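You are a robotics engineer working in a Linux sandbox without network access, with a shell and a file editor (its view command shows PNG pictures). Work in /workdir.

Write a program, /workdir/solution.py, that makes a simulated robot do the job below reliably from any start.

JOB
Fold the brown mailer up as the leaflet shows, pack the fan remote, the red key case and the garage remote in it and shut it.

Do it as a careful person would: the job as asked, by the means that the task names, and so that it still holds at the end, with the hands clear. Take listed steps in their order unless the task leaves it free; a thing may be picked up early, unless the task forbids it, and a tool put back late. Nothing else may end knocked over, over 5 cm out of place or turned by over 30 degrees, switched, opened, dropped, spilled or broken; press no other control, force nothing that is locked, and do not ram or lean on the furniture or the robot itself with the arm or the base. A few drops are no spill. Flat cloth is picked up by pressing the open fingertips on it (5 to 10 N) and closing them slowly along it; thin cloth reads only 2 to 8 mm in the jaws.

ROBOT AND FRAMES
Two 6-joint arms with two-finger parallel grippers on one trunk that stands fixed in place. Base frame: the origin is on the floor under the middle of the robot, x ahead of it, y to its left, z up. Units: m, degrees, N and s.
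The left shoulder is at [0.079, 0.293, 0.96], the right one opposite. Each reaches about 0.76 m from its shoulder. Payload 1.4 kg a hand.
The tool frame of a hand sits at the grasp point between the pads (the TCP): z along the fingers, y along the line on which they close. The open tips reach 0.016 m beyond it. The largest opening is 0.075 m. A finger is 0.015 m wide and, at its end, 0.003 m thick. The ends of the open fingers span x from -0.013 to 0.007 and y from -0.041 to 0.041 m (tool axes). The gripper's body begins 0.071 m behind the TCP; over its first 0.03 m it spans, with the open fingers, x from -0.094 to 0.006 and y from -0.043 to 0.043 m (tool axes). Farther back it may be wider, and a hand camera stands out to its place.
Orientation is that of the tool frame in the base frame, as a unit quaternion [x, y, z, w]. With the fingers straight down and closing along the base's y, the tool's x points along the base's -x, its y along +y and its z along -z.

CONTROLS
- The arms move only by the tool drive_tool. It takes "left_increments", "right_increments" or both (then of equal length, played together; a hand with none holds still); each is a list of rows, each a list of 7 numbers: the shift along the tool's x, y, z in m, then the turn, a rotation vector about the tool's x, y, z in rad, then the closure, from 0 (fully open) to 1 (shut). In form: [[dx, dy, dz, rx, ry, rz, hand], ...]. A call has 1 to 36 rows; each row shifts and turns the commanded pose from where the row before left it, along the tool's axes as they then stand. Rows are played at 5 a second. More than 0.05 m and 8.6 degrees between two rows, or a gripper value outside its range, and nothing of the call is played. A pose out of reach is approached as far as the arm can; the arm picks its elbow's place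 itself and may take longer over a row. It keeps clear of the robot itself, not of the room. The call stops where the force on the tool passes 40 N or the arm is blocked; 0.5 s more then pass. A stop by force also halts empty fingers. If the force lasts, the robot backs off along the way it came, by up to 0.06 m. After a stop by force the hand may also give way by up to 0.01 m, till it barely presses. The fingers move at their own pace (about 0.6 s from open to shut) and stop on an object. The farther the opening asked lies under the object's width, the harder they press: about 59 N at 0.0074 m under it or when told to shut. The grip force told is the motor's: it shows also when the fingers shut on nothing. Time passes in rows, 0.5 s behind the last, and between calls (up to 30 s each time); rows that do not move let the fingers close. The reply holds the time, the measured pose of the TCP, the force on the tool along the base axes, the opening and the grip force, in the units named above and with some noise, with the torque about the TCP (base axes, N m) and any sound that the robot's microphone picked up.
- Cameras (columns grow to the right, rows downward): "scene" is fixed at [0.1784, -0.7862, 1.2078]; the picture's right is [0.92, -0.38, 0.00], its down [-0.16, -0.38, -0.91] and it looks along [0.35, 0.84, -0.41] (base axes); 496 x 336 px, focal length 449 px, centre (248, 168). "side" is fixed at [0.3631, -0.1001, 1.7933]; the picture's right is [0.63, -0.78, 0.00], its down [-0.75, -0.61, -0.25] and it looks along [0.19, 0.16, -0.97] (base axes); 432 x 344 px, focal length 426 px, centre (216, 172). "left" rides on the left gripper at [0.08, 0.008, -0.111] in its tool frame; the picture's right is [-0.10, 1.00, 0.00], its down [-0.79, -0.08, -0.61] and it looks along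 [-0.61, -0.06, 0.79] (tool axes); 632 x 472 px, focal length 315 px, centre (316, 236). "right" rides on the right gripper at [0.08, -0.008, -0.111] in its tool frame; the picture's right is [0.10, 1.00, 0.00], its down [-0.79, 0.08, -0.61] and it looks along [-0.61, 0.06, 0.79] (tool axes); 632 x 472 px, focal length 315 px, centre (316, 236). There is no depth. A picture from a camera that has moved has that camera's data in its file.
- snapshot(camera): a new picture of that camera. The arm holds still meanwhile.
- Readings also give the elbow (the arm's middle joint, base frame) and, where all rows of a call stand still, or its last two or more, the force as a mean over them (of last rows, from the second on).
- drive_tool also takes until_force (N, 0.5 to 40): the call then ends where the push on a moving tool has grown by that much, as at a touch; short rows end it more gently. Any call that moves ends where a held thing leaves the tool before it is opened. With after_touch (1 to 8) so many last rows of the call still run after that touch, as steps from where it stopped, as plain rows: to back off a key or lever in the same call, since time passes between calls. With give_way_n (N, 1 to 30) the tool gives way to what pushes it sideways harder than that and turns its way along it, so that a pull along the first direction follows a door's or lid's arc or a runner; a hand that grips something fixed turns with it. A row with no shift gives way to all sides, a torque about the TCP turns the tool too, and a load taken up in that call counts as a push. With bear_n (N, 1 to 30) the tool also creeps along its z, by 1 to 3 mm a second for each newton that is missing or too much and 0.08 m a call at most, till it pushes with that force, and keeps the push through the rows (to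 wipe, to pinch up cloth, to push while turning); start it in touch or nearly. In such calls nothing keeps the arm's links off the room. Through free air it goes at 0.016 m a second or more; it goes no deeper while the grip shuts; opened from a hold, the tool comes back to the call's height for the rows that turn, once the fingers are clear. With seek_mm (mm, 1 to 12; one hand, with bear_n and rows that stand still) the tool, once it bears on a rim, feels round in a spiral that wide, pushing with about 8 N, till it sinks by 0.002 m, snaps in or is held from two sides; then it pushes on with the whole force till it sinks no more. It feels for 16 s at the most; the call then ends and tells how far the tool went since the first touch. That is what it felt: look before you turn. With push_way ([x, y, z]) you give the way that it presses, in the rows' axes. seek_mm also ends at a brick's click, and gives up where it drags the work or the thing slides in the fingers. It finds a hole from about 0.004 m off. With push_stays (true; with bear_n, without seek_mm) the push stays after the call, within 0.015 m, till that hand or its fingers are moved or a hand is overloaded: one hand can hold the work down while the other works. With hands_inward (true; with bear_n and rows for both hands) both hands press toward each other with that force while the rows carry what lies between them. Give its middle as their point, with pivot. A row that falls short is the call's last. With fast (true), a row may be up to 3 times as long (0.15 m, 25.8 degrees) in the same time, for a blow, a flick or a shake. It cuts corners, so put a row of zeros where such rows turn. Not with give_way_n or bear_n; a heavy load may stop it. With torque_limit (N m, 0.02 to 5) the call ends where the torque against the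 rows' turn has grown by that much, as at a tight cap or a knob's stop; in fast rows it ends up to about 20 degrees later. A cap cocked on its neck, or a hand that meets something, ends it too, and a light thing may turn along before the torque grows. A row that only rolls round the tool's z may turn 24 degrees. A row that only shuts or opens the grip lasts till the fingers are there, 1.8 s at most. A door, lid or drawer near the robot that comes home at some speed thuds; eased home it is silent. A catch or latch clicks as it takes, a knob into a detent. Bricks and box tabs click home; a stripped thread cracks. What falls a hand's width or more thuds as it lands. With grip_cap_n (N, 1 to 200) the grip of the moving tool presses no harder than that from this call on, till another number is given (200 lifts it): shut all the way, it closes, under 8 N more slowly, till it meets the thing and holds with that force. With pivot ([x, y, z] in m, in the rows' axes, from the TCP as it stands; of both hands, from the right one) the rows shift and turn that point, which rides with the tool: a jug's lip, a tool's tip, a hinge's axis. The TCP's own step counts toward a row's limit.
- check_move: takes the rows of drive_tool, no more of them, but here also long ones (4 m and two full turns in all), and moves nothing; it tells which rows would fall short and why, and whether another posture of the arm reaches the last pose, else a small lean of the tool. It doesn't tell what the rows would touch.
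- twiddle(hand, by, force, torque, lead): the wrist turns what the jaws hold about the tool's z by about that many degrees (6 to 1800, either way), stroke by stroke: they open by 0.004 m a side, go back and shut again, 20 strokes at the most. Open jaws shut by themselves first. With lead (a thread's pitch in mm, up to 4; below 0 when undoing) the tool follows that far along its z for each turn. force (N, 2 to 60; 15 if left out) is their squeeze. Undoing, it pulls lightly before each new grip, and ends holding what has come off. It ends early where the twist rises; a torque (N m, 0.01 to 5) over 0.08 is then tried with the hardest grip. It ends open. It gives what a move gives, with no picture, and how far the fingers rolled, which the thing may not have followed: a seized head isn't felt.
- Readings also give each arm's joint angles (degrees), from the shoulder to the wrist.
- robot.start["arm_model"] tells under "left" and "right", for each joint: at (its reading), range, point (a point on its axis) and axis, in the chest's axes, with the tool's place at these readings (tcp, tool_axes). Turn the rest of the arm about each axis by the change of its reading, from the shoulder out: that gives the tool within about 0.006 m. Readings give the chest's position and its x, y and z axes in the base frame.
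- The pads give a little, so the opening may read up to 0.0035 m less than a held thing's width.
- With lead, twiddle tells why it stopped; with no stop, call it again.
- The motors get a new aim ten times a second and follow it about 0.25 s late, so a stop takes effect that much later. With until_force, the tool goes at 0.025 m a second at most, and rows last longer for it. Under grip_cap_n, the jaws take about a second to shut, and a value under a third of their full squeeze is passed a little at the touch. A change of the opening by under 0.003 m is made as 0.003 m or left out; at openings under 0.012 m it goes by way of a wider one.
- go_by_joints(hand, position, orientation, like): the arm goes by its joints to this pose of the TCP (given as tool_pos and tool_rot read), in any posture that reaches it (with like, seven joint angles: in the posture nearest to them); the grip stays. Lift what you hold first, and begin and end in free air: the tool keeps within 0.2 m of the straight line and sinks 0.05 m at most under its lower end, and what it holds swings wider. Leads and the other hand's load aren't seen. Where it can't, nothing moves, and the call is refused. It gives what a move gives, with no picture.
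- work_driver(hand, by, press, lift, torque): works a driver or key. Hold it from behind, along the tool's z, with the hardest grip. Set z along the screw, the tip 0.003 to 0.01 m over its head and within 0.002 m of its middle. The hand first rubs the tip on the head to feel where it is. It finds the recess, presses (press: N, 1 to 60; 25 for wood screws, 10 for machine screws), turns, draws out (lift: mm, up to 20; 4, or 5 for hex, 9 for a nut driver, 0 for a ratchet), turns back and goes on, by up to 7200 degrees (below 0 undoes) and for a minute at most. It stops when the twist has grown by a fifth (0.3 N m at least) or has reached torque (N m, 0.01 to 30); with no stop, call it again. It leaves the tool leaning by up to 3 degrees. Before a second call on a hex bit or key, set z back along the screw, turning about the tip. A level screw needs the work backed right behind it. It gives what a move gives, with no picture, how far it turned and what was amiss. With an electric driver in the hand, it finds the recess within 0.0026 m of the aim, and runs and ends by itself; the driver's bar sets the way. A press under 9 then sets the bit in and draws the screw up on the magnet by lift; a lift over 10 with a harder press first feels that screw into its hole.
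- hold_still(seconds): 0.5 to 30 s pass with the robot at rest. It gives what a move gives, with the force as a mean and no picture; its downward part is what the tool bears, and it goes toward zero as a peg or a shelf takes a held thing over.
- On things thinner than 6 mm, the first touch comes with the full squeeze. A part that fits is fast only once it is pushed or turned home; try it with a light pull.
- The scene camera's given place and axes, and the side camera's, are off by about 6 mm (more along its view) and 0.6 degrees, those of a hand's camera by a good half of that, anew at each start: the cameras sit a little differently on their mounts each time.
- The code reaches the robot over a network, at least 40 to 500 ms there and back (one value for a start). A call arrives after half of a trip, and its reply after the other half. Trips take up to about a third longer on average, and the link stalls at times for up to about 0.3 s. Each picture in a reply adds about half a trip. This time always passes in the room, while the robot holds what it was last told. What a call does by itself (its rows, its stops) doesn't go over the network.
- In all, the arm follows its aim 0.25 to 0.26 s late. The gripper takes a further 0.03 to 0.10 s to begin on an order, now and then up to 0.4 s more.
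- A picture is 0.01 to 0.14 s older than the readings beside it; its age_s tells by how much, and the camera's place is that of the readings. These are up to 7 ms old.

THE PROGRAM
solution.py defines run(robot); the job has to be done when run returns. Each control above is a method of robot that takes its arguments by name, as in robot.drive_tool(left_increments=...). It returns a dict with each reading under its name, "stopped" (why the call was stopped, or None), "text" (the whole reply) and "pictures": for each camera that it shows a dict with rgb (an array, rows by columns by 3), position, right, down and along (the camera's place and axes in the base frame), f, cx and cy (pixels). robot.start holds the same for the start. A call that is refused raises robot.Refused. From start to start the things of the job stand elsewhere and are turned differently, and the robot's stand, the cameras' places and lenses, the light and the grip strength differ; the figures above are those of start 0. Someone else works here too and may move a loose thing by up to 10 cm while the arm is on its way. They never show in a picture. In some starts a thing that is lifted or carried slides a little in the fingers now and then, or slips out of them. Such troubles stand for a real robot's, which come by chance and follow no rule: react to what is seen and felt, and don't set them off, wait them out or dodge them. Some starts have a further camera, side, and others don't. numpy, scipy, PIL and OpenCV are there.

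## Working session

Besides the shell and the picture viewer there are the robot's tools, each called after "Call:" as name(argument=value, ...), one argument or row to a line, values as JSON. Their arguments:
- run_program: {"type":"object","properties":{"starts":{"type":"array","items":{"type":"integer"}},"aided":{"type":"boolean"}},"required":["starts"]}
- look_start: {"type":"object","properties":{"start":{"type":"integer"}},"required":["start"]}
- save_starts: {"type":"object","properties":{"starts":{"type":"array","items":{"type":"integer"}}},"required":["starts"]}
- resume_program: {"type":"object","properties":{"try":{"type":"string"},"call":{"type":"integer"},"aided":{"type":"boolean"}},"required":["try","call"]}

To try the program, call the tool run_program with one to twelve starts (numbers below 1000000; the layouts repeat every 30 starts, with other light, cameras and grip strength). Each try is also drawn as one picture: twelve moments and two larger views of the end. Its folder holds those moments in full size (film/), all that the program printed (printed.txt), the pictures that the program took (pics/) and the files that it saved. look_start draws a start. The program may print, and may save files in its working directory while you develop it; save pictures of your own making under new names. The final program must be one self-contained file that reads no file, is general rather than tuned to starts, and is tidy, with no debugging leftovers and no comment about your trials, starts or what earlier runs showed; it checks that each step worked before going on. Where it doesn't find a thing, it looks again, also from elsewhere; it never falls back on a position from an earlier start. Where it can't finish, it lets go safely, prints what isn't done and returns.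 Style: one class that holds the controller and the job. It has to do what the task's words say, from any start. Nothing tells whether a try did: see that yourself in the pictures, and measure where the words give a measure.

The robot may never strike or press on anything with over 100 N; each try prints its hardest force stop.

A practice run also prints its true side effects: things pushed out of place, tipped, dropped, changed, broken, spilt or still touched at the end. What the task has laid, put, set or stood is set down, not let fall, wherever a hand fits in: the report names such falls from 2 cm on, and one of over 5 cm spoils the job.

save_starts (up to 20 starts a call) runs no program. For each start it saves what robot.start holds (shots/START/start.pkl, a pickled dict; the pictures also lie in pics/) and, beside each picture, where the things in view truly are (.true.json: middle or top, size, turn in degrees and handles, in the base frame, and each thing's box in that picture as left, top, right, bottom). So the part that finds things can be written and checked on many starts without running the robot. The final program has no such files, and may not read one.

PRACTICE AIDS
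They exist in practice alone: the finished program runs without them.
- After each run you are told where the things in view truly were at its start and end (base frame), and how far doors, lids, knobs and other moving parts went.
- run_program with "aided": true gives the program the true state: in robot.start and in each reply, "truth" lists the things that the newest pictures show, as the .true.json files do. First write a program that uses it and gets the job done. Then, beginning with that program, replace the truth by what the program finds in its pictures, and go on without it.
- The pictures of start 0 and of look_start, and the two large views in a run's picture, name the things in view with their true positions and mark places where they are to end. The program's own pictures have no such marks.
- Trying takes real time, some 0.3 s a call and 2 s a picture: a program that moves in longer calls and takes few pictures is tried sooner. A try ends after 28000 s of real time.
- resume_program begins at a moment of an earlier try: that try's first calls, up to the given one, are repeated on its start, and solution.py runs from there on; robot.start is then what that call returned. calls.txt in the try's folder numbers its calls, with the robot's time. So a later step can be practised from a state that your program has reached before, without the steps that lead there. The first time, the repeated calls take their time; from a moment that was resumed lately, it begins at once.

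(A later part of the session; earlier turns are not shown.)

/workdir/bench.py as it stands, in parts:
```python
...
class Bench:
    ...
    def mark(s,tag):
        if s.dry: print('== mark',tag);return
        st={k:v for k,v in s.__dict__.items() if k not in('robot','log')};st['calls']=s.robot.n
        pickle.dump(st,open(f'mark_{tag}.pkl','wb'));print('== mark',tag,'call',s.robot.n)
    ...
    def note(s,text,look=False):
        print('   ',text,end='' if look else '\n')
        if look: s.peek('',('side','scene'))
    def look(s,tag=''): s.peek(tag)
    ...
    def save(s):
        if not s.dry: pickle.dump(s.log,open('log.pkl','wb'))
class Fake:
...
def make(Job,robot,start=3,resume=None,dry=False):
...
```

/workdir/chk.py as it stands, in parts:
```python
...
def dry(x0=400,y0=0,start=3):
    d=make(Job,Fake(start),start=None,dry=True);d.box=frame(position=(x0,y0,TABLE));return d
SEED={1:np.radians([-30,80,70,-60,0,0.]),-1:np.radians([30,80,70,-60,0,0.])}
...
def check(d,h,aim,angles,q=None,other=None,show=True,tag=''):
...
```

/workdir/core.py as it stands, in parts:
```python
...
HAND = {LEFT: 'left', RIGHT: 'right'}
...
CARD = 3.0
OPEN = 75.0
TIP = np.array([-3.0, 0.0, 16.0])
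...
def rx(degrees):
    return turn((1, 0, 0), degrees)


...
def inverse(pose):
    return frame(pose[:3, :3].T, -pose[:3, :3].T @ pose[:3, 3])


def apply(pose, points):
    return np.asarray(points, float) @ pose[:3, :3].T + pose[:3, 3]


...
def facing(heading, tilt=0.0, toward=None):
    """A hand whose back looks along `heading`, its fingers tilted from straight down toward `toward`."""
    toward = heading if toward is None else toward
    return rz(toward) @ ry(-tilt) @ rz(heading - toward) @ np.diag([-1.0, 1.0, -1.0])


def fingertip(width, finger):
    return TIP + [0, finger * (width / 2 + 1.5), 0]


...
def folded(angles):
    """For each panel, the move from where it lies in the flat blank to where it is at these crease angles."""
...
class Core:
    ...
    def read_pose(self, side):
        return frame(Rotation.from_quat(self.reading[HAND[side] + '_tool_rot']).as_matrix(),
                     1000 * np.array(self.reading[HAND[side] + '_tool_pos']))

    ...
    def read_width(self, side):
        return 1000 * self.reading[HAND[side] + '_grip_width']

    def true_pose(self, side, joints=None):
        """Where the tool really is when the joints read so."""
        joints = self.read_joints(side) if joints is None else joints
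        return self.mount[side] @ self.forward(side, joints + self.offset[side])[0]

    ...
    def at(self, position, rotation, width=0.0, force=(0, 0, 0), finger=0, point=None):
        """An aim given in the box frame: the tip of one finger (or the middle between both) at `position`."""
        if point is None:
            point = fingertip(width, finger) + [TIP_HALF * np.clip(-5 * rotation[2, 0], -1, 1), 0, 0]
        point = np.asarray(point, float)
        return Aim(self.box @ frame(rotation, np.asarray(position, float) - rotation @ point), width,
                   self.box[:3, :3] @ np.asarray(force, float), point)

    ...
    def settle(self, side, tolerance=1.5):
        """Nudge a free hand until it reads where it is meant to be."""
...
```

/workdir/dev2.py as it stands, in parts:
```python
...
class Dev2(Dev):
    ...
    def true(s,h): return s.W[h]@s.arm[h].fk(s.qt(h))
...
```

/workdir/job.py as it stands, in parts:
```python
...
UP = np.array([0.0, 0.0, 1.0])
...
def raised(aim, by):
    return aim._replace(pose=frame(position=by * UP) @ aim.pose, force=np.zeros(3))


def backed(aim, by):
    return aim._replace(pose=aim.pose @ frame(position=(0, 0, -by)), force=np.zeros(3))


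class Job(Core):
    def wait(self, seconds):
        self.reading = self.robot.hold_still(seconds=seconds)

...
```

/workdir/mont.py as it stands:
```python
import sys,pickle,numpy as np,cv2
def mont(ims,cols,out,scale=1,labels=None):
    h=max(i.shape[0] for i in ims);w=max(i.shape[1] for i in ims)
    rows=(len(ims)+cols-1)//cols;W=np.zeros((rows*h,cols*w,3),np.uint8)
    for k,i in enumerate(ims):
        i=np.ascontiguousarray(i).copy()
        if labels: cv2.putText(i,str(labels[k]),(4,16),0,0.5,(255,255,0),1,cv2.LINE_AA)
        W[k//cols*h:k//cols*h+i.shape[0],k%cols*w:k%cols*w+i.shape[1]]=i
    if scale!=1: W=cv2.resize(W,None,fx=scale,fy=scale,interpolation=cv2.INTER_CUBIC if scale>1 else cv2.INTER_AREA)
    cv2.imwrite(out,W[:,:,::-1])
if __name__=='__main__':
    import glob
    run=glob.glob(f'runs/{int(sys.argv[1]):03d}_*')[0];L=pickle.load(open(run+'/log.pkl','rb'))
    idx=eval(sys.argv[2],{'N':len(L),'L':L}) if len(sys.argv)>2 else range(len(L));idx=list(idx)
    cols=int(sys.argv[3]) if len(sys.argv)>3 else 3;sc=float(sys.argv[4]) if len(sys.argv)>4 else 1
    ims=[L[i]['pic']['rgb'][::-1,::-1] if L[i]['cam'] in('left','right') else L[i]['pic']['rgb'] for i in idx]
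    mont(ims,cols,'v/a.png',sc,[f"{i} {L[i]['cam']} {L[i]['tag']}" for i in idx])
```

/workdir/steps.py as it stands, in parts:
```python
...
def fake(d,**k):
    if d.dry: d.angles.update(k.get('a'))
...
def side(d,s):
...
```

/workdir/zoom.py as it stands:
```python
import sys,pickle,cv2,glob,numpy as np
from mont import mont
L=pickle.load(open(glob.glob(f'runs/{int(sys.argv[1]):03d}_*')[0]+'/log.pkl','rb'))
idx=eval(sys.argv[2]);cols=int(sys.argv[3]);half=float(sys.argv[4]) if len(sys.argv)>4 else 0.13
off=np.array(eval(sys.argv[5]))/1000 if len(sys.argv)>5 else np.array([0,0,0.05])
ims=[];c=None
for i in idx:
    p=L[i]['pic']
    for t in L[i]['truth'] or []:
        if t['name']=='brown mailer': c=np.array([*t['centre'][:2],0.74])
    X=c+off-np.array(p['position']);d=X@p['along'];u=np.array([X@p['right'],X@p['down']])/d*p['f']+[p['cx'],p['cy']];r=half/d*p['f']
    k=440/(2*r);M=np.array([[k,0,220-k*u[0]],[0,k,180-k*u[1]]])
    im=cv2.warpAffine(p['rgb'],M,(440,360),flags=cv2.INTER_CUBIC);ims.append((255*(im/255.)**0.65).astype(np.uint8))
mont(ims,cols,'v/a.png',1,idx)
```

View /workdir/v/a.png

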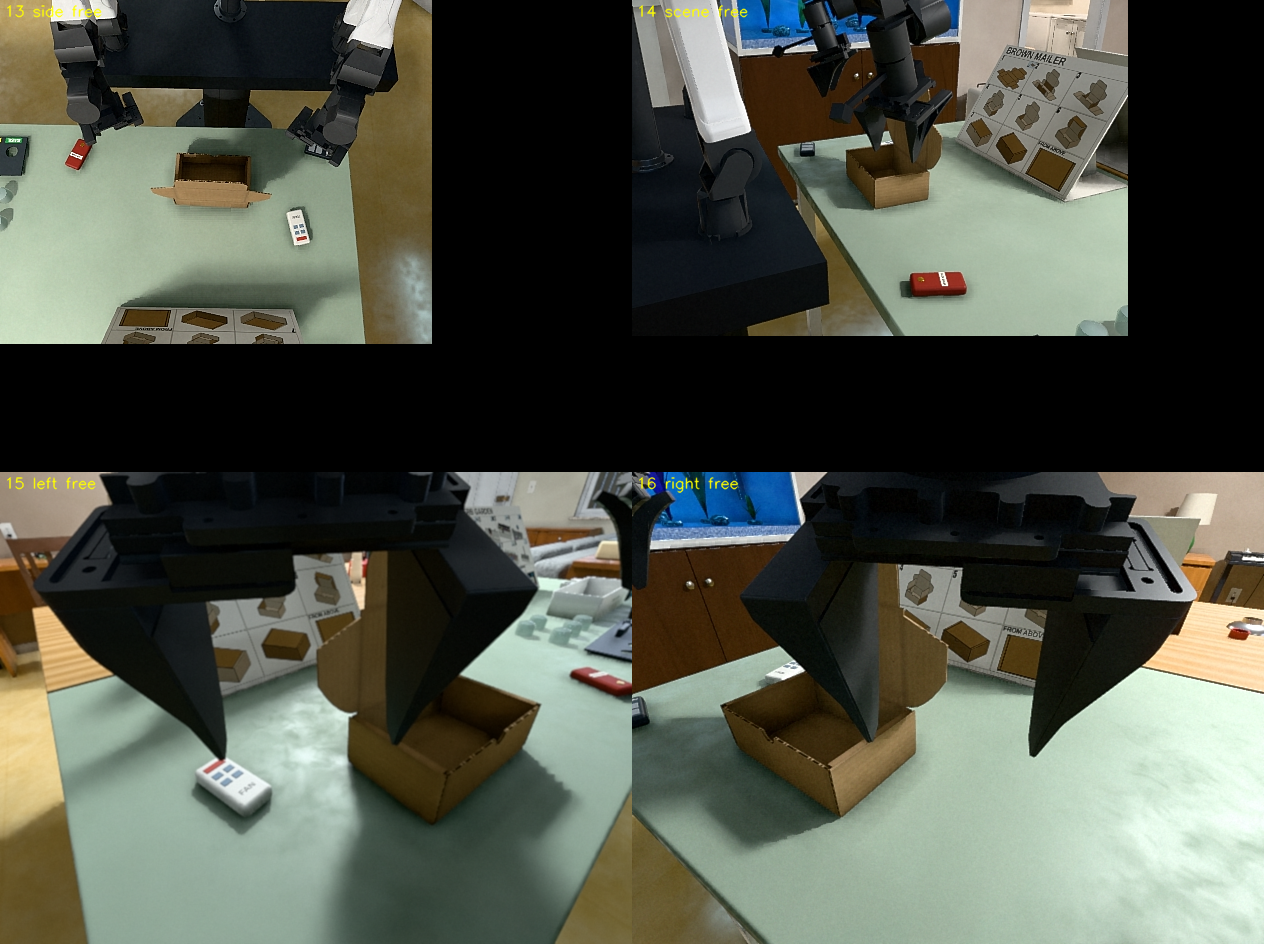

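```bash
cd /workdir; python3 - <<'E'
import json,glob
t=json.load(open(glob.glob('shots/3/pics/*side.true.json')[0]))
for x in (t if isinstance(t,list) else t.get('things',t)):
    if 'wall' in x['name'] or 'ear' in x['name']: continue
    print(x)
E
python3 - <<'E'
import pickle,glob
L=pickle.load(open(glob.glob('/workdir/runs/067_*')[0]+'/log.pkl','rb'))
for t in L[13]['truth']:
    if any(k in t['name'] for k in('inside','flap','lid','wing')): print(t)
E
```

```text
{'name': 'brown mailer', 'centre': [0.422, -0.046, 0.741], 'size': [0.186, 0.118, 0.003], 'yaw': -88.0, 'tilt': 0, 'foot_top_z': [0.74, 0.743], 'box': [174, 164, 246, 209]}
{'name': 'fan remote', 'centre': [0.529, 0.18, 0.748], 'size': [0.04, 0.088, 0.017], 'yaw': -78.0, 'tilt': 0, 'foot_top_z': [0.74, 0.757], 'box': [286, 209, 310, 246]}
{'name': 'brown mailer inside', 'top': [0.426, -0.046, 0.743], 'size': [0.142, 0.091], 'yaw': -88.0}
{'name': 'red key case', 'centre': [0.342, -0.4, 0.748], 'size': [0.042, 0.082, 0.017], 'yaw': 69.0, 'tilt': 0, 'foot_top_z': [0.74, 0.757], 'box': [65, 139, 93, 170]}
{'name': 'garage remote', 'centre': [0.316, 0.246, 0.748], 'size': [0.04, 0.072, 0.017], 'yaw': 164.0, 'tilt': 0, 'foot_top_z': [0.74, 0.757], 'box': [304, 139, 333, 160]}
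{'name': 'brown mailer left lid wing', 'centre': [0.481, 0.065, 0.863], 'handles': [[0.482, 0.087, 0.875]], 'moves': 'turns', 'axis': [0.02, 0.0, 1.0], 'pivot': [0.48, 0.041, 0.86], 'now': -0.0, 'shut_open': [90.0, 0.0]}
{'name': 'brown mailer right lid wing', 'centre': [0.474, -0.146, 0.863], 'handles': [[0.474, -0.169, 0.875]], 'moves': 'turns', 'axis': [-0.02, 0.0, -1.0], 'pivot': [0.475, -0.123, 0.86], 'now': 0.1, 'shut_open': [90.0, 0.0]}
{'name': 'brown mailer tuck flap', 'centre': [0.479, -0.041, 0.947], 'handles': [[0.48, -0.041, 0.967]], 'moves': 'turns', 'axis': [-0.03, -1.0, 0.0], 'pivot': [0.479, -0.041, 0.919], 'now': 0.3, 'shut_open': [90.0, 0.0]}
```

```bash
cd /workdir; python3 - <<'E'
s=open('job.py').read()
s+='''
    def pick(self, side, item, heading, tilt=30.0):
        """item: its pose in the box frame; heading: along its length."""
        def aim(width, height=5.0):
            return self.at((*item[:2], height), facing(heading, tilt), width)

        self.move({side: [raised(backed(aim(68), 40), 90), backed(aim(68), 40)]}, grip_cap_n=200)
        self.move({side: aim(68)}, step=10)
        self.settle(side)
        self.move({side: [aim(0)] * 6}, grip_cap_n=25)
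        self.note(f'grip {self.read_width(side):.1f}')
        self.move({side: raised(aim(0), 100)})
        self.note(f'lifted {self.read_width(side):.1f} {self.reading[HAND[side]+"_force"]}')

    def place(self, side, y, tilt=30.0):
        lean = np.clip(y / 5, -10, 10)
        width = self.read_width(side)

        def aim(height, width=0.0, press=0.0):
            return self.at((4, y, CARD + 5 + height + abs(lean) / 3), rx(lean) @ facing(0, tilt), width, -press * UP)

        self.move({side: [aim(100), aim(25)]})
        self.settle(side)
        self.move({side: [aim(0), aim(0, 0, 3)]}, step=5)
        self.note('down', look=True)
        self.move({side: [aim(0, width + 7)] * 3})
        self.move({side: [backed(aim(0, width + 7), 25), raised(backed(aim(0, width + 7), 40), 70)]}, step=10)

    def hold_rim(self, side, x=-15.0, press=15.0):
        hand = facing(-90 * side, 58)
        self.move({side: [self.at((x, side * y, z), hand, 50) for y, z in ((150, 130), (89, 80))]}, grip_cap_n=200)
        self.settle(side)
        self.move({side: [self.at((x, side * 89, 65), hand, 50), self.at((x, side * 89, 66), hand, 50, -press * UP)]}, step=5)

    def bend_flap(self, side, end=112.0):
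        def aim(angle, width=0.0):
            move = folded({'back': 90, 'lid': 4, 'flap': angle})['flap'] @ inverse(folded({'back': 90})['flap'])
            return self.at(apply(move, (59, side * 52, 209)), move[:3, :3] @ facing(-90 * side, 55), width, point=TIP)

        start = aim(self.angles['flap'], 50)
        self.move({side: [backed(start, 70)]}, grip_cap_n=200)
        self.move({side: start}, step=12)
        self.move({side: [start._replace(width=0)] * 6}, grip_cap_n=25)
        self.note(f'grip {self.read_width(side):.1f}', look=True)
        self.move({side: [aim(angle) for angle in np.linspace(self.angles['flap'], end, 12)]}, swing=5)
        self.wait(6)
        self.note('bent', look=True)
        self.move({side: [aim(90), aim(72), aim(72, 30), aim(72, 30), backed(aim(72, 30), 70)]}, swing=5)

    def crease_flap(self, side, end=165.0):
        hand = facing(-90 * side, 35)

        def aim(angle, force=0.0, off=0.0):
            pose = folded({'back': 90, 'flap': angle})['flap']
            tip = apply(pose, (236.5 + 36, side * 25, -1.5 - off))
            return self.at(tip, hand, min(OPEN, 60 - tip[0] + np.interp(angle, [70, 110], [20, 0])), force * pose[:3, 2], -side)

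        start = self.angles['flap']
        self.move({side: [raised(aim(start, 0, 12), 30), aim(start, 0, 12)]}, grip_cap_n=20)
        for a, b in ((start, 100), (100, 125), (125, 145), (145, end)):
            self.move({side: [aim(angle, 4) for angle in np.linspace(a, b, 5)]}, step=6)
            self.note(f'flap {b} {self.read_width(side):.1f} {self.reading[HAND[side]+"_grasp_force"]}', look=True)
        self.wait(6)
        self.note('creased', look=True)
        self.move({side: [aim(140, 2), aim(115), aim(100, 0, 8), raised(aim(100, 0, 8), 50)]})

    def crease_wing(self, side, end=165.0):
        hand, name = facing(-90 * side, 62), ('wing', side)

        def aim(angle, force=0.0, off=0.0):
            pose = folded({'back': 90, 'lid': 8 * np.sin(np.radians(2 * min(angle, 90))), name: angle})[name]
            tip = apply(pose, (122 + 57, side * (82 + 36), -2.5 - off))
            return self.at(tip, hand, min(60, 60 - tip[0] + np.interp(angle, [60, 110], [30, 0])), force * pose[:3, 2], -side)

        start = self.angles[name]
        self.move({side: [backed(aim(start, 0, 16), 70), aim(start, 0, 16)]}, grip_cap_n=20)
        for a, b in ((start, 50), (50, 100), (100, 140), (140, end)):
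            self.move({side: [aim(angle, 2) for angle in np.linspace(a, b, 5)]}, step=8)
            self.note(f'wing {b} {self.read_width(side):.1f} {self.reading[HAND[side]+"_grasp_force"]}', look=True)
        self.wait(6)
        self.note('creased', look=True)
        self.move({side: [aim(140, 1), aim(115), aim(90, 0, 8), backed(aim(90, 0, 8), 70)]})
'''
open('job.py','w').write(s)
s=open('steps.py').read()
s+='''def pack(d):
    for name,s,y in (('red key case',-1,-49),('fan remote',1,50),('garage remote',1,0)):
        t=d.truth[name];p=apply(inverse(d.box),1000*np.array(t['centre']));yaw=np.degrees(np.arctan2(d.box[1,0],d.box[0,0]))
        c=1000*np.array(t['centre']);rad=np.degrees(np.arctan2(c[1]-s*300,c[0]-60))-15*s
        h=(t['yaw']+90-rad+90)%180-90+rad-yaw
        print(name,p,h)
        d.pick(s,p,h);d.place(s,y);d.move({s:d.at((-70,s*230,170),facing(-30*s,20),OPEN)});d.look('placed')
        if not d.dry: t=d.truth[name];print('   ->',apply(inverse(d.box),1000*np.array(t['centre'])),t['yaw'],t['tilt'])
    d.mark('packed')
'''
open('steps.py','w').write(s)
E
cat > solution.py <<'E'
import sys; sys.path.insert(0,'/workdir')
from steps import *
def run(robot,dry=False):
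    d=make(Job,robot,3,resume=(67,'free'),dry=dry)
    try: job(d)
    finally: d.save()
def job(d):
    pack(d)
    d.hold_rim(1);d.bend_flap(-1);fake(d,a={'flap':68});d.look('flap');d.mark('bent')
    d.crease_flap(-1);fake(d,a={'flap':95});d.look('flap');d.mark('flap')
    d.move({-1:[d.at((0,-200,230),facing(90,50),50)]})
    d.crease_wing(-1);fake(d,a={('wing',-1):95});d.look('wing');d.mark('wing-1')
if __name__=='__main__': run(Fake(),True)
E
python3 solution.py | cut -c1-250 | sed 's/touch l LT[^;]*;\?//; s/touch l LO[^;]*;\?//; s/touch l LI[^;]*;\?//;s/touch l L[FB]E[^;]*;\?//g'
```

```text
red key case [ -62.4 -363.4    8. ] -19.00000000000001
  WARN 313 PLATFORM 10 ('right', 'cam')
  WARN 314 PLATFORM 14 ('right', 'cam')
    grip 68.0
    lifted 0.0 [0.7, -0.5, -0.1]
    down  --  FW89 BW90 LID-1 LFE90 LBE90 LO90 LT85 LI94 RFE90 RBE92 RO90 RT89 RI90
  -- placed FW89 BW90 LID-1 LFE90 LBE90 LO90 LT85 LI94 RFE90 RBE92 RO90 RT89 RI90
fan remote [104.3 222.8   8. ] 13.999999999999993
    grip 68.0
    lifted 0.0 [1.4, 0.4, 0.0]
  WARN 326 touch l LW -1 fing-1;  touch l TF 2 fing-1
    down  --  FW89 BW90 LID-1 LFE90 LBE90 LO90 LT85 LI94 RFE90 RBE92 RO90 RT89 RI90
  -- placed FW89 BW90 LID-1 LFE90 LBE90 LO90 LT85 LI94 RFE90 RBE92 RO90 RT89 RI90
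garage remote [-110.9  281.3    8. ] -104.00000000000001
    grip 68.0
    lifted 0.0 [1.4, 0.4, 0.0]
    down  --  FW89 BW90 LID-1 LFE90 LBE90 LO90 LT85 LI94 RFE90 RBE92 RO90 RT89 RI90
  -- placed FW89 BW90 LID-1 LFE90 LBE90 LO90 LT85 LI94 RFE90 RBE92 RO90 RT89 RI90
== mark packed
  WARN 344 touch r TF 2 fing-1
    grip 50.0  --  FW89 BW90 LID-1 LFE90 LBE90 LO90 LT85 LI94 RFE90 RBE92 RO90 RT89 RI90
  WARN 345 touch r TF 2 fing-1; LIMIT -4 ('right', 3); UNREACH -633 ('right', array([-147.,  119.,  172.,  -92.,  180., -120.])); PLATFORM -46 ('right', 'w1')
    bent  --  FW89 BW90 LID-1 LFE90 LBE90 LO90 LT85 LI94 RFE90 RBE92 RO90 RT89 RI90
  WARN 348 UNREACH -589 ('right', array([-147.,  119.,  160.,  -92.,  180.,  -65.])); LIMIT -4 ('right', 3); PLATFORM -53 ('right', 'w1')
  -- flap FW89 BW90 LID-1 TF68 LFE90 LBE90 LO90 LT85 LI94 RFE90 RBE92 RO90 RT89 RI90
== mark bent
  WARN 349 UNREACH -753 ('right', array([-147.,  119.,  164.,  -92.,  180.,  -78.])); LIMIT -4 ('right', 3); PLATFORM -53 ('right', 'w1')
  WARN 350 UNREACH -658 ('right', array([-147.,  119.,  174.,  -92.,  177.,   -4.])); LIMIT -4 ('right', 3); PLATFORM -35 ('right', 'w1'); touch r TF -1 fing+1
    flap 100 42.0 0.0  --  FW89 BW90 LID-1 TF68 LFE90 LBE90 LO90 LT85 LI94 RFE90 RBE92 RO90 RT89 RI90
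  WARN 351 UNREACH -660 ('right', array([-147.,  119.,  174.,  -92.,  178.,   -8.])); LIMIT -4 ('right', 3); PLATFORM -35 ('right', 'w1'); touch r TF -1 fing-1; touch r LID -1 fing-1
    flap 125 32.2 0.0  --  FW89 BW90 LID-1 TF68 LFE90 LBE90 LO90 LT85 LI94 RFE90 RBE92 RO90 RT89 RI90
  WARN 352 UNREACH -660 ('right', array([-147.,  119.,  174.,  -92.,  179.,   -5.])); LIMIT -4 ('right', 3); PLATFORM -35 ('right', 'w1'); touch r LID -1 fing-1; touch r TF -1 fing+1
    flap 145 24.1 0.0  --  FW89 BW90 LID-1 TF68 LFE90 LBE90 LO90 LT85 LI94 RFE90 RBE92 RO90 RT89 RI90
  WARN 353 UNREACH -631 ('right', array([-147.,  119.,  174.,  -92.,  176.,    1.])); LIMIT -4 ('right', 3); PLATFORM -35 ('right', 'w1'); touch r LID -1 fing-1; touch r TF -1 fing+1
    flap 165.0 13.2 0.0  --  FW89 BW90 LID-1 TF68 LFE90 LBE90 LO90 LT85 LI94 RFE90 RBE92 RO90 RT89 RI90
    creased  --  FW89 BW90 LID-1 TF68 LFE90 LBE90 LO90 LT85 LI94 RFE90 RBE92 RO90 RT89 RI90
  WARN 355 UNREACH -658 ('right', array([-147.,  119.,  174.,  -92.,  178.,   -4.])); LIMIT -4 ('right', 3); PLATFORM -35 ('right', 'w1'); touch r LID -1 fing-1; touch r TF -1 fing+1
  -- flap FW89 BW90 LID-1 TF95 LFE90 LBE90 LO90 LT85 LI94 RFE90 RBE92 RO90 RT89 RI90
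== mark flap
  WARN 356 UNREACH -673 ('right', array([-147.,  119.,  174.,  -92.,  180.,  -19.])); LIMIT -4 ('right', 3); PLATFORM -35 ('right', 'w1')
  WARN 357 UNREACH -671 ('right', array([-147.,  119.,  174.,  -92.,  176., -120.])); LIMIT -4 ('right', 3); PLATFORM -35 ('right', 'w1')
  WARN 358 UNREACH -661 ('right', array([-147.,  119.,  174.,  -92.,  175., -120.])); LIMIT -4 ('right', 3); PLATFORM -35 ('right', 'w1'); touch r RW -1 fing+1
    wing 50 60.0 0.0  --  FW89 BW90 LID-1 TF95 LFE90 LBE90 LO90 LT85 LI94 RFE90 RBE92 RO90 RT89 RI90
  WARN 359 UNREACH -643 ('right', array([-147.,  119.,  174.,  -92.,  175., -120.])); LIMIT -4 ('right', 3); PLATFORM -35 ('right', 'w1')
    wing 100 43.1 0.0  --  FW89 BW90 LID-1 TF95 LFE90 LBE90 LO90 LT85 LI94 RFE90 RBE92 RO90 RT89 RI90
  WARN 360 UNREACH -637 ('right', array([-147.,  119.,  174.,  -92.,  174., -120.])); LIMIT -4 ('right', 3); PLATFORM -35 ('right', 'w1'); touch r LID -1 fing-1; touch r RW -1 fing-1; touch r TF 0 fing-1
    wing 140 27.2 0.0  --  FW89 BW90 LID-1 TF95 LFE90 LBE90 LO90 LT85 LI94 RFE90 RBE92 RO90 RT89 RI90
  WARN 361 UNREACH -643 ('right', array([-147.,  119.,  174.,  -92.,  173., -120.])); LIMIT -4 ('right', 3); PLATFORM -35 ('right', 'w1'); touch r LID -1 fing-1; touch r TF -1 fing+1; touch r RW -1 fing-1
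    wing 165.0 14.2 0.0  --  FW89 BW90 LID-1 TF95 LFE90 LBE90 LO90 LT85 LI94 RFE90 RBE92 RO90 RT89 RI90
    creased  --  FW89 BW90 LID-1 TF95 LFE90 LBE90 LO90 LT85 LI94 RFE90 RBE92 RO90 RT89 RI90
  WARN 363 UNREACH -642 ('right', array([-147.,  119.,  174.,  -92.,  175., -120.])); LIMIT -4 ('right', 3); PLATFORM -35 ('right', 'w1'); touch r LID -1 fing-1; touch r TF 0 fing-1; touch r RW -1 fing-1
  -- wing FW89 BW90 LID-1 TF95 LFE90 LBE90 LO90 LT85 LI94 RFE90 RBE92 RO90 RT89 RI90 RW95
== mark wing-1
```

```bash
cd /workdir; cat > t1.py <<'E'
from chk import *
for x0,y0 in((370,0),(417,-39),(420,30)):
  d=dry(x0,y0);side=-1
  for g in(25,40,55,70):
    q=SEED[side];out=[]
    for angle in (0,30,60,80,90,100,110,120,130):
        move = folded({'back': 90, 'lid': 0, 'flap': angle})['flap'] @ inverse(folded({'back': 90})['flap'])
        a=d.at(apply(move, (59, side * 52, 209)), move[:3, :3] @ facing(-90 * side, g), 3, point=TIP)
        q,r=check(d,side,a,{'back':90,'flap':angle},q=q,show=False)
        out.append(f"{angle}:{'X' if r['miss']>1 else ''}{np.degrees(q[3]):.0f}/{np.degrees(q[4]):.0f}/{np.degrees(q[5]):.0f}")
    print(x0,y0,g,' '.join(out))
print(np.degrees(d.chain[-1]['range']))
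E
python3 t1.py
```

```text
370 0 25 0:67/68/-58 30:24/87/-57 60:-26/108/-67 80:-75/117/-81 90:X-88/118/-90 100:X-88/117/-99 110:X-88/114/-109 120:X-88/30/118 130:X-88/2/118
370 0 40 0:54/54/-60 30:12/69/-62 60:-36/85/-72 80:-83/92/-83 90:X-88/93/-90 100:X-88/92/-97 110:X-88/100/-104 120:X-88/80/-100 130:X-88/178/-36
370 0 55 0:40/39/-60 30:0/50/-64 60:-46/61/-74 80:-87/66/-84 90:X-88/66/-90 100:X-88/66/-96 110:X-88/63/-102 120:X-56/72/-45 130:X-88/178/-49
370 0 70 0:20/24/-54 30:-15/32/-62 60:-56/38/-74 80:-88/41/-85 90:X-88/41/-90 100:X-88/41/-95 110:X-88/40/-101 120:X-88/2/118 130:X-88/2/118
417 -39 25 0:75/67/-66 30:25/81/-65 60:-27/97/-73 80:-76/104/-84 90:X-88/105/-90 100:X-88/104/-96 110:X-88/101/-104 120:X-88/10/118 130:X-12/26/85
417 -39 40 0:64/52/-69 30:17/63/-69 60:-35/74/-77 80:-81/79/-85 90:X-88/79/-90 100:X-88/79/-95 110:X-88/76/-101 120:X-88/47/-118 130:X-88/178/-51
417 -39 55 0:54/37/-71 30:8/44/-72 60:-41/50/-79 80:-82/53/-86 90:X-88/54/-90 100:X-88/53/-94 110:X-88/52/-98 120:X-88/54/-105 130:X-82/178/-87
417 -39 70 0:42/21/-70 30:-1/25/-73 60:-47/29/-80 80:-80/30/-86 90:X-88/30/-90 100:X-88/30/-94 110:X-88/30/-97 120:X-88/29/-100 130:X-88/27/-103
420 30 25 0:81/68/-58 30:27/86/-58 60:-25/105/-68 80:-69/113/-82 90:X-88/114/-90 100:X-88/113/-98 110:X-88/110/-106 120:X-88/106/-113 130:X-63/97/21
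420 30 40 0:61/54/-59 30:14/69/-62 60:-35/84/-72 80:-75/90/-84 90:X-88/91/-90 100:X-88/90/-96 110:X-88/88/-103 120:X-88/84/-110 130:X5/4/-95
420 30 55 0:44/40/-58 30:1/51/-63 60:-44/62/-74 80:-79/66/-84 90:X-88/66/-90 100:X-88/66/-96 110:X-88/64/-101 120:X-88/62/-106 130:X-88/57/-111
420 30 70 0:20/25/-50 30:-15/33/-60 60:-52/40/-73 80:-79/42/-84 90:X-88/43/-90 100:X-88/42/-96 110:X-88/42/-101 120:X-88/40/-107 130:X-88/38/-112
[[-148.  173.]
 [ -88.  118.]
 [   2.  175.]
 [ -88.   88.]
 [   2.  178.]
 [-118.  118.]]
```

```bash
cd /workdir; python3 - <<'E'
s=open('job.py').read()
s=s.replace("def bend_flap(self, side, end=112.0):","def bend_flap(self, side, end=90.0):")
s=s.replace("'lid': 4, 'flap': angle})['flap'] @","'lid': -angle / 6, 'flap': angle})['flap'] @")
s=s.replace("move[:3, :3] @ facing(-90 * side, 55), width, point=TIP)","move[:3, :3] @ facing(-90 * side, 40), width, point=TIP)")
s=s.replace("apply(move, (59, side * 52, 209))","apply(move, (59, side * 40, 207))")
s=s.replace("[aim(90), aim(72), aim(72, 30), aim(72, 30), backed(aim(72, 30), 70)]","[aim(70), aim(54), aim(54, 30), aim(54, 30), backed(aim(54, 30), 60)]")
open('job.py','w').write(s)
E
sed -i "s/'flap':68/'flap':54/" solution.py
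python3 solution.py | cut -c1-250 | sed 's/touch l LT[^;]*;\?//; s/touch l LO[^;]*;\?//; s/touch l LI[^;]*;\?//;s/touch l L[FB]E[^;]*;\?//g' | grep -E "WARN|mark"
```

```text
  WARN 313 PLATFORM 10 ('right', 'cam')
  WARN 314 PLATFORM 14 ('right', 'cam')
  WARN 326 touch l LW -1 fing-1;  touch l TF 2 fing-1
== mark packed
  WARN 344 touch r TF 1 fing-1
  WARN 345 touch r TF -1 fing-1
  WARN 347 touch r TF -1 fing-1
== mark bent
  WARN 349 touch r TF -1 fing+1
  WARN 350 touch r TF -1 fing-1; touch r LID -1 fing-1
  WARN 351 touch r LID -1 fing-1; touch r TF -1 fing-1
  WARN 352 touch r LID -1 fing-1; touch r TF -1 fing+1
  WARN 354 touch r LID -1 fing-1; touch r TF -1 fing-1
== mark flap
  WARN 357 touch r RW -1 fing+1
  WARN 359 touch r LID -1 fing-1; touch r RW -1 fing-1; touch r TF 0 fing-1
  WARN 360 touch r LID -1 fing-1; touch r TF -1 fing+1; touch r RW -1 fing-1
  WARN 362 touch r LID -1 fing-1; touch r TF 0 fing-1; touch r RW -1 fing-1
== mark wing-1
```

```bash
cd /workdir; python3 - <<'E'
s=open('job.py').read()
s=s.replace("        self.move({side: [aim(100), aim(25)]})\n","        self.move({side: [self.at((-10, side * 215, 105), facing(0, tilt)), aim(95), aim(25)]})\n")
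open('job.py','w').write(s)
E
python3 solution.py | cut -c1-250 | grep -E "WARN|mark" | head -5
```

```text
  WARN 313 PLATFORM 10 ('right', 'cam')
  WARN 314 PLATFORM 14 ('right', 'cam')
== mark packed
  WARN 344 touch r TF 1 fing-1
  WARN 345 touch r TF -1 fing-1
```

Call:
resume_program(
  try="067_start3",
  call=312,
  aided=true,
)

```text
start 3: the program ran to its end; ended at 776 s after 98 calls; force stops 1, the hardest at 40 N; side effects: parcel left side is still touched; parcel left roll is still touched; picture: runs/068_start3/film.png
truly, at the start (base frame, m): brown mailer middle [0.422, -0.046, 0.741], turned -88.0 degrees; fan remote middle [0.529, 0.18, 0.748], turned -78.0 degrees; brown mailer inside top [0.426, -0.046, 0.743], turned -88.0 degrees; red key case middle [0.342, -0.4, 0.748], turned 69.0 degrees; garage remote middle [0.316, 0.246, 0.748], turned 164.0 degrees; brown mailer right front ear middle [0.337, -0.165, 0.741], turned to -0.0 degrees (shut 90.0, open 0.0); brown mailer front wall middle [0.332, -0.049, 0.741], turned to 0.0 degrees (shut 90.0, open 0.0); brown mailer left front ear middle [0.328, 0.067, 0.741], turned to -0.0 degrees (shut 90.0, open 0.0); brown mailer right outer wall middle [0.427, -0.171, 0.741], turned to -0.0 degrees (shut 90.0, open 0.0); brown mailer right wall top middle [0.428, -0.206, 0.741], turned to 0.0 degrees (shut 90.0, open 0.0); brown mailer left wall top middle [0.416, 0.114, 0.741], turned to 0.0 degrees (shut 90.0, open 0.0); brown mailer left outer wall middle [0.417, 0.079, 0.741], turned to -0.0 degrees (shut 90.0, open 0.0); brown mailer left inner wall middle [0.415, 0.148, 0.741], turned to 0.0 degrees (shut 90.0, open 0.0); brown mailer right inner wall middle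 [0.429, -0.24, 0.741], turned to 0.0 degrees (shut 90.0, open 0.0); brown mailer right back ear middle [0.515, -0.159, 0.741], turned to 0.0 degrees (shut 90.0, open 0.0); brown mailer back wall middle [0.513, -0.042, 0.741], turned to -0.0 degrees (shut 90.0, open 0.0)
truly, at the end (base frame, m): brown mailer middle [0.333, -0.048, 0.741], turned -138.0 degrees; fan remote middle [0.374, -0.013, 0.751], turned -138.0 degrees; brown mailer left wall top middle [0.4, 0.012, 0.805], turned to 85.3 degrees (shut 90.0, open 0.0); brown mailer left front ear middle [0.378, 0.036, 0.772], turned to 90.0 degrees (shut 90.0, open 0.0); brown mailer left outer wall middle [0.403, 0.014, 0.773], turned to 89.6 degrees (shut 90.0, open 0.0); brown mailer left inner wall middle [0.397, 0.009, 0.774], turned to 94.0 degrees (shut 90.0, open 0.0); brown mailer right lid wing middle [0.29, -0.159, 0.863], turned to 1.4 degrees (shut 90.0, open 0.0); brown mailer left lid wing middle [0.448, -0.02, 0.863], turned to -0.0 degrees (shut 90.0, open 0.0); brown mailer front wall middle [0.293, -0.004, 0.773], turned to 89.5 degrees (shut 90.0, open 0.0); brown mailer lid middle [0.369, -0.09, 0.862], turned to 1.5 degrees (shut 90.0, open 0.0); brown mailer right wall top middle [0.265, -0.108, 0.805], turned to 88.8 degrees (shut 90.0, open 0.0); brown mailer tuck flap middle [0.35, -0.067, 0.912], turned to 101.6 degrees (shut 90.0, open 0.0); brown mailer right back ear middle [0.287, -0.132, 0.771], turned to 89.5 degrees (shut 90.0, open 0.0); brown mailer back wall middle [0.371, -0.092, 0.773], turned to 91.0 degrees (shut 90.0, open 0.0); brown mailer right outer wall middle [0.263, -0.11, 0.773], turned to 89.6 degrees (shut 90.0, open 0.0); brown mailer right inner wall middle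 [0.268, -0.105, 0.774], turned to 90.5 degrees (shut 90.0, open 0.0)
truly, parts that move: brown mailer right front ear turns from 90 (shut) to 0 (open) degrees: -0 at the start, -0 to 89.8 on the way, 89.5 at the end; brown mailer front wall turns from 90 (shut) to 0 (open) degrees: 0 at the start, 0 to 89.5 on the way, 89.5 at the end; brown mailer left front ear turns from 90 (shut) to 0 (open) degrees: -0 at the start, -0 to 101.4 on the way, 90 at the end; brown mailer right outer wall turns from 90 (shut) to 0 (open) degrees: -0 at the start, -0 to 90.3 on the way, 89.6 at the end; brown mailer right wall top turns from 90 (shut) to 0 (open) degrees: 0 at the start, 0 to 90.2 on the way, 88.8 at the end; brown mailer left wall top turns from 90 (shut) to 0 (open) degrees: 0 at the start, 0 to 98.6 on the way, 85.3 at the end; brown mailer left outer wall turns from 90 (shut) to 0 (open) degrees: -0 at the start, -0 to 90.4 on the way, 89.6 at the end; brown mailer left inner wall turns from 90 (shut) to 0 (open) degrees: 0 at the start, 0 to 110.1 on the way, 94 at the end
  [4]  t 645.4 FW89 BW90 LID-1 LFE90 LO90 LT85 LI94 RBE90 RO90 RI90 | ([0.417, -0.039, 0.741], -1.0, 0)
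  [5] placed t 653.3 LFE90 LO90 LT85 LI94 RBE90 RO90 RT89 RI90 | ([0.416, -0.039, 0.741], -2.0, 0)
   -> [ 2.2 51.1 11. ] -91.0 0
garage remote [-109.9  281.3    8. ] -104.00000000000001
    grip 39.6
    lifted 39.6 [-0.9, 0.0, -1.8]
    down  [7]  t 677.1 FW89 BW90 LID-1 LFE90 LO90 LT85 LI94 RBE90 RO90 RT89 RI90 | ([0.416, -0.039, 0.741], -2.0, 0)
  [8] placed t 685.2 LFE90 LO90 LT85 LI94 RBE90 RO90 RT89 RI90 | ([0.416, -0.039, 0.741], -2.0, 0)
   -> [ 0.9  2.  11. ] -92.0 0
== mark packed call 357
    grip 2.2  [10]  t 704.7 FW89 BW90 LID1 TF-1 LFE90 LO90 LT85 LI94 RBE90 RT89 | ([0.416, -0.039, 0.742], -2.0, 0)
    bent  [12]  t 717.7 FW89 BW87 LID-8 TF86 LFE90 LO90 LT85 LI94 RT89 | ([0.417, -0.039, 0.741], -2.0, 0)
  [13] flap t 721.9 FW89 BW89 LID-1 TF49 LFE90 LO90 LT85 LI94 RT89 RI90 | ([0.417, -0.039, 0.741], -2.0, 0)
== mark bent call 373
    flap 100 41.8 0.2  [15]  t 727.7 FW89 BW90 LID5 TF103 LFE90 LO90 LT85 LI94 RBE90 RT89 | ([0.417, -0.039, 0.741], -2.0, 0)
    flap 125 31.1 1.2  [17]  t 730.8 FW89 BW89 LID-2 TF129 LFE90 LO90 LT85 LI94 RBE90 RT89 | ([0.417, -0.039, 0.741], -2.0, 0)
    flap 145 22.9 2.0  [19]  t 733.9 FW89 BW89 LID-4 TF150 LFE90 LO90 LT85 LI94 RBE90 RT89 | ([0.417, -0.039, 0.741], -2.0, 0)
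    flap 165.0 13.7 3.1  [21]  t 736.5 FW89 BW88 LID-6 TF169 LFE90 LO90 LT85 LI94 RBE90 RT89 | ([0.417, -0.039, 0.741], -2.0, 0)
    creased  [23]  t 744.1 FW89 BW88 LID-6 TF169 LFE90 LO90 LT85 LI94 RBE90 RT89 | ([0.417, -0.039, 0.741], -2.0, 0)
  [24] flap t 746.7 FW90 BW89 TF102 LFE90 LO90 LT85 LI94 RT89 RI90 | ([0.417, -0.039, 0.741], -2.0, 0)
== mark flap call 391
    wing 50 60.3 0.0  [26]  t 754.6 FW90 LID7 LFE90 LO90 LT85 LI94 RBE90 RO90 RT89 RI90 RW8 | ([0.406, -0.043, 0.742], -8.0, 0)
    wing 100 45.1 0.1  [28]  t 758.2 FW90 BW91 LID4 TF102 LFE90 LO90 LT85 LI94 RBE90 RT89 RI90 RW5 | ([0.387, -0.05, 0.742], -19.0, 0)
    wing 140 26.6 0.1  [30]  t 761.6 FW90 BW91 LID2 TF102 LFE90 LO90 LT85 LI94 RBE90 RT89 RW2 | ([0.369, -0.052, 0.742], -29.0, 0)
    wing 165.0 13.7 0.0  [32]  t 765.0 FW90 BW91 LID2 TF102 LFE90 LO90 LT85 LI94 RBE90 RT89 RW2 | ([0.357, -0.052, 0.741], -35.0, 0)
    creased  [34]  t 772.6 FW90 BW91 LID2 TF102 LFE90 LO90 LT85 LI94 RBE90 RT89 RW2 | ([0.357, -0.052, 0.741], -35.0, 0)
  [35] wing t 775.6 FW90 BW91 LID2 TF102 LFE90 LO90 LT85 LI94 RBE90 RT89 RW1 | ([0.333, -0.048, 0.741], -48.0, 0)
== mark wing-1 call 410
```

```bash
cd /workdir
head -22 runs/068_start3/printed.txt | cut -c1-200; grep -n "STOP\|!" runs/068_start3/printed.txt; python3 zoom.py 68 "[8,12,23,25,26,28]" 3 0.2 "[0,0,80]"
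```

```text
red key case [ -62.4 -363.4    8. ] -19.00000000000001
  WARN 313 PLATFORM 10 ('right', 'cam')
  ! 313 right hand out of reach, approached as far as the arm can: row 12 (row 12: the arm would meet the robot's body; short by 0.012 m and 0.0 degrees)
  WARN 314 PLATFORM 12 ('right', 'cam')
  STOP 314 stopped in row 5 (right hand): the force on the tool passed its limit at 40 N (the readings are from after the stop); the commanded pose is now the measured one
    grip 41.8
    lifted 41.4 [-0.4, 1.0, -2.1]
    down  [1]  t 617.5 FW89 BW90 LID-1 LFE90 LO90 LT85 LI94 RBE90 RO90 RT89 RI90 | ([0.417, -0.039, 0.741], -2.0, 0)
  [2] placed t 625.5 LFE90 LO90 LT85 LI94 RBE90 RO90 RT89 RI90 | ([0.417, -0.039, 0.741], -1.0, 0)
   -> [ -1.1 -50.   11. ] 88.0 0
fan remote [108.2 220.9   8. ] 12.999999999999993
    grip 39.6
    lifted 39.6 [-0.5, 0.1, -3.0]
    down  [4]  t 645.4 FW89 BW90 LID-1 LFE90 LO90 LT85 LI94 RBE90 RO90 RI90 | ([0.417, -0.039, 0.741], -1.0, 0)
  [5] placed t 653.3 LFE90 LO90 LT85 LI94 RBE90 RO90 RT89 RI90 | ([0.416, -0.039, 0.741], -2.0, 0)
   -> [ 2.2 51.1 11. ] -91.0 0
garage remote [-109.9  281.3    8. ] -104.00000000000001
    grip 39.6
    lifted 39.6 [-0.9, 0.0, -1.8]
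    down  [7]  t 677.1 FW89 BW90 LID-1 LFE90 LO90 LT85 LI94 RBE90 RO90 RT89 RI90 | ([0.416, -0.039, 0.741], -2.0, 0)
  [8] placed t 685.2 LFE90 LO90 LT85 LI94 RBE90 RO90 RT89 RI90 | ([0.416, -0.039, 0.741], -2.0, 0)
   -> [ 0.9  2.  11. ] -92.0 0
3:  ! 313 right hand out of reach, approached as far as the arm can: row 12 (row 12: the arm would meet the robot's body; short by 0.012 m and 0.0 degrees)
5:  STOP 314 stopped in row 5 (right hand): the force on the tool passed its limit at 40 N (the readings are from after the stop); the commanded pose is now the measured one
```

View /workdir/v/a.png

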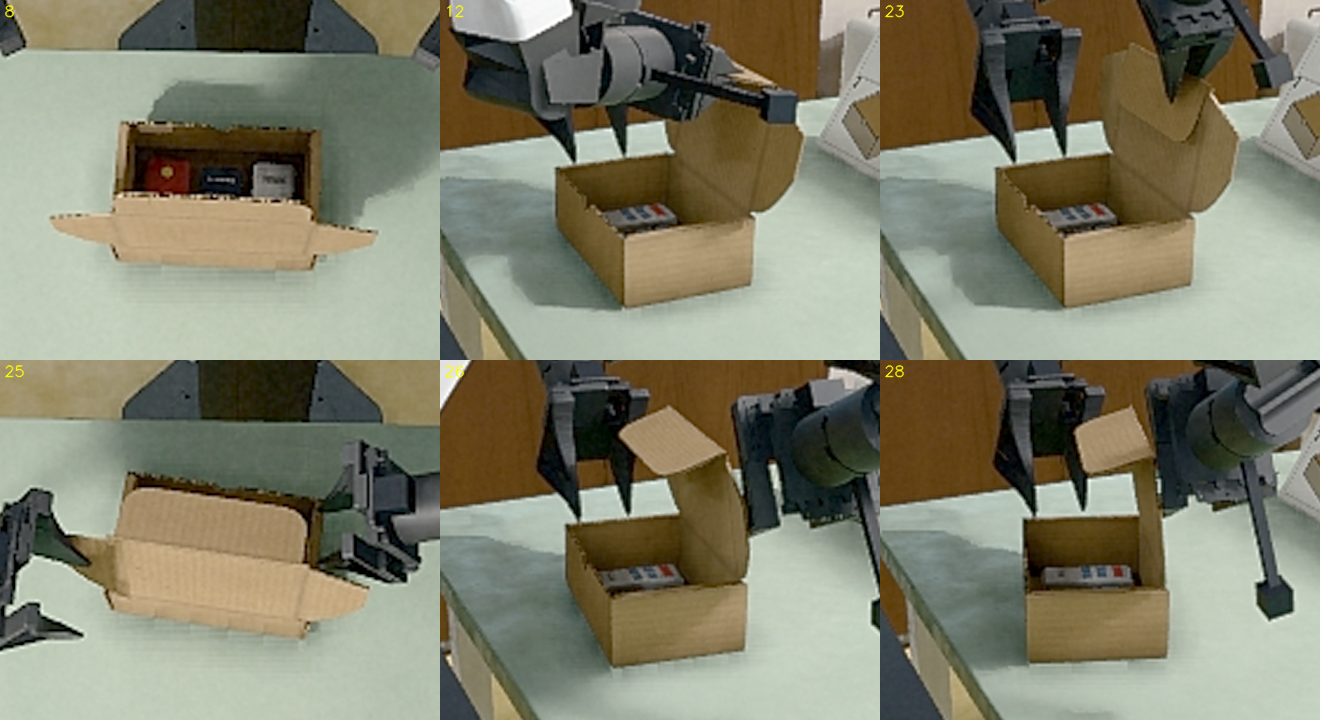

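```bash
cd /workdir; cat > t1.py <<'E'
from chk import *
import pickle
st=pickle.load(open(glob.glob('runs/068_*/mark_flap.pkl')[0],'rb'))
d=make(Job,Fake(3),3,resume=(68,'flap'),dry=False)
L=pickle.load(open(glob.glob('runs/068_*')[0]+'/log.pkl','rb'))
for i in (8,10,12,23,25,27,29):
    d.reading=L[i]['r'];T=inverse(d.box)@d.true_pose(1)
    print(i,L[i]['r']['left_force'],L[i]['r']['right_force'],[apply(T,fingertip(50,f)+[5.5,0,0]) for f in(-1,1)],apply(inverse(d.box)@d.command[1],TIP),apply(inverse(d.box)@d.read_pose(1),TIP))
print(d.aim[1].force)
E
python3 t1.py
```

```text
8 [3.8, -1.9, -0.2] [-0.1, 0.3, -2.8] [array([-84.2, 205.5, 167.7]), array([-58. , 251.6, 167.8])] [-55.8 124.4   9.2] [-67.8 228.9 167.6]
10 [-1.0, 1.4, 15.9] [1.4, -0.3, 1.3] [array([-43.7,  88.2,  66.1]), array([ 9.3, 88.8, 65.6])] [-55.8 124.4   9.2] [-15.4  86.5  68.8]
12 [0.8, -0.4, 15.2] [-1.2, -2.0, 3.1] [array([-43.9,  88.2,  66. ]), array([ 9.1, 88.8, 65.6])] [-55.8 124.4   9.2] [-15.5  86.5  68.7]
23 [0.5, -0.2, 15.5] [-4.9, -1.5, 2.3] [array([-43.8,  88.2,  66. ]), array([ 9.2, 88.8, 65.5])] [-55.8 124.4   9.2] [-15.5  86.5  68.7]
25 [0.1, 0.4, 17.4] [5.2, -2.8, -0.1] [array([-48.8,  88.8,  66.2]), array([ 4.2, 89.8, 64. ])] [-55.8 124.4   9.2] [-20.2  87.2  68.2]
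27 [0.1, -0.6, 16.8] [2.9, -1.9, -0.7] [array([-49.9,  89. ,  65.9]), array([ 3. , 89.9, 63.3])] [-55.8 124.4   9.2] [-21.4  87.4  67.7]
29 [1.4, -1.0, 15.5] [-2.1, -2.4, 0.6] [array([-49.7,  88.9,  65.8]), array([ 3.2, 89.8, 63.2])] [-55.8 124.4   9.2] [-21.2  87.3  67.6]
[  0.   0. -15.]
```

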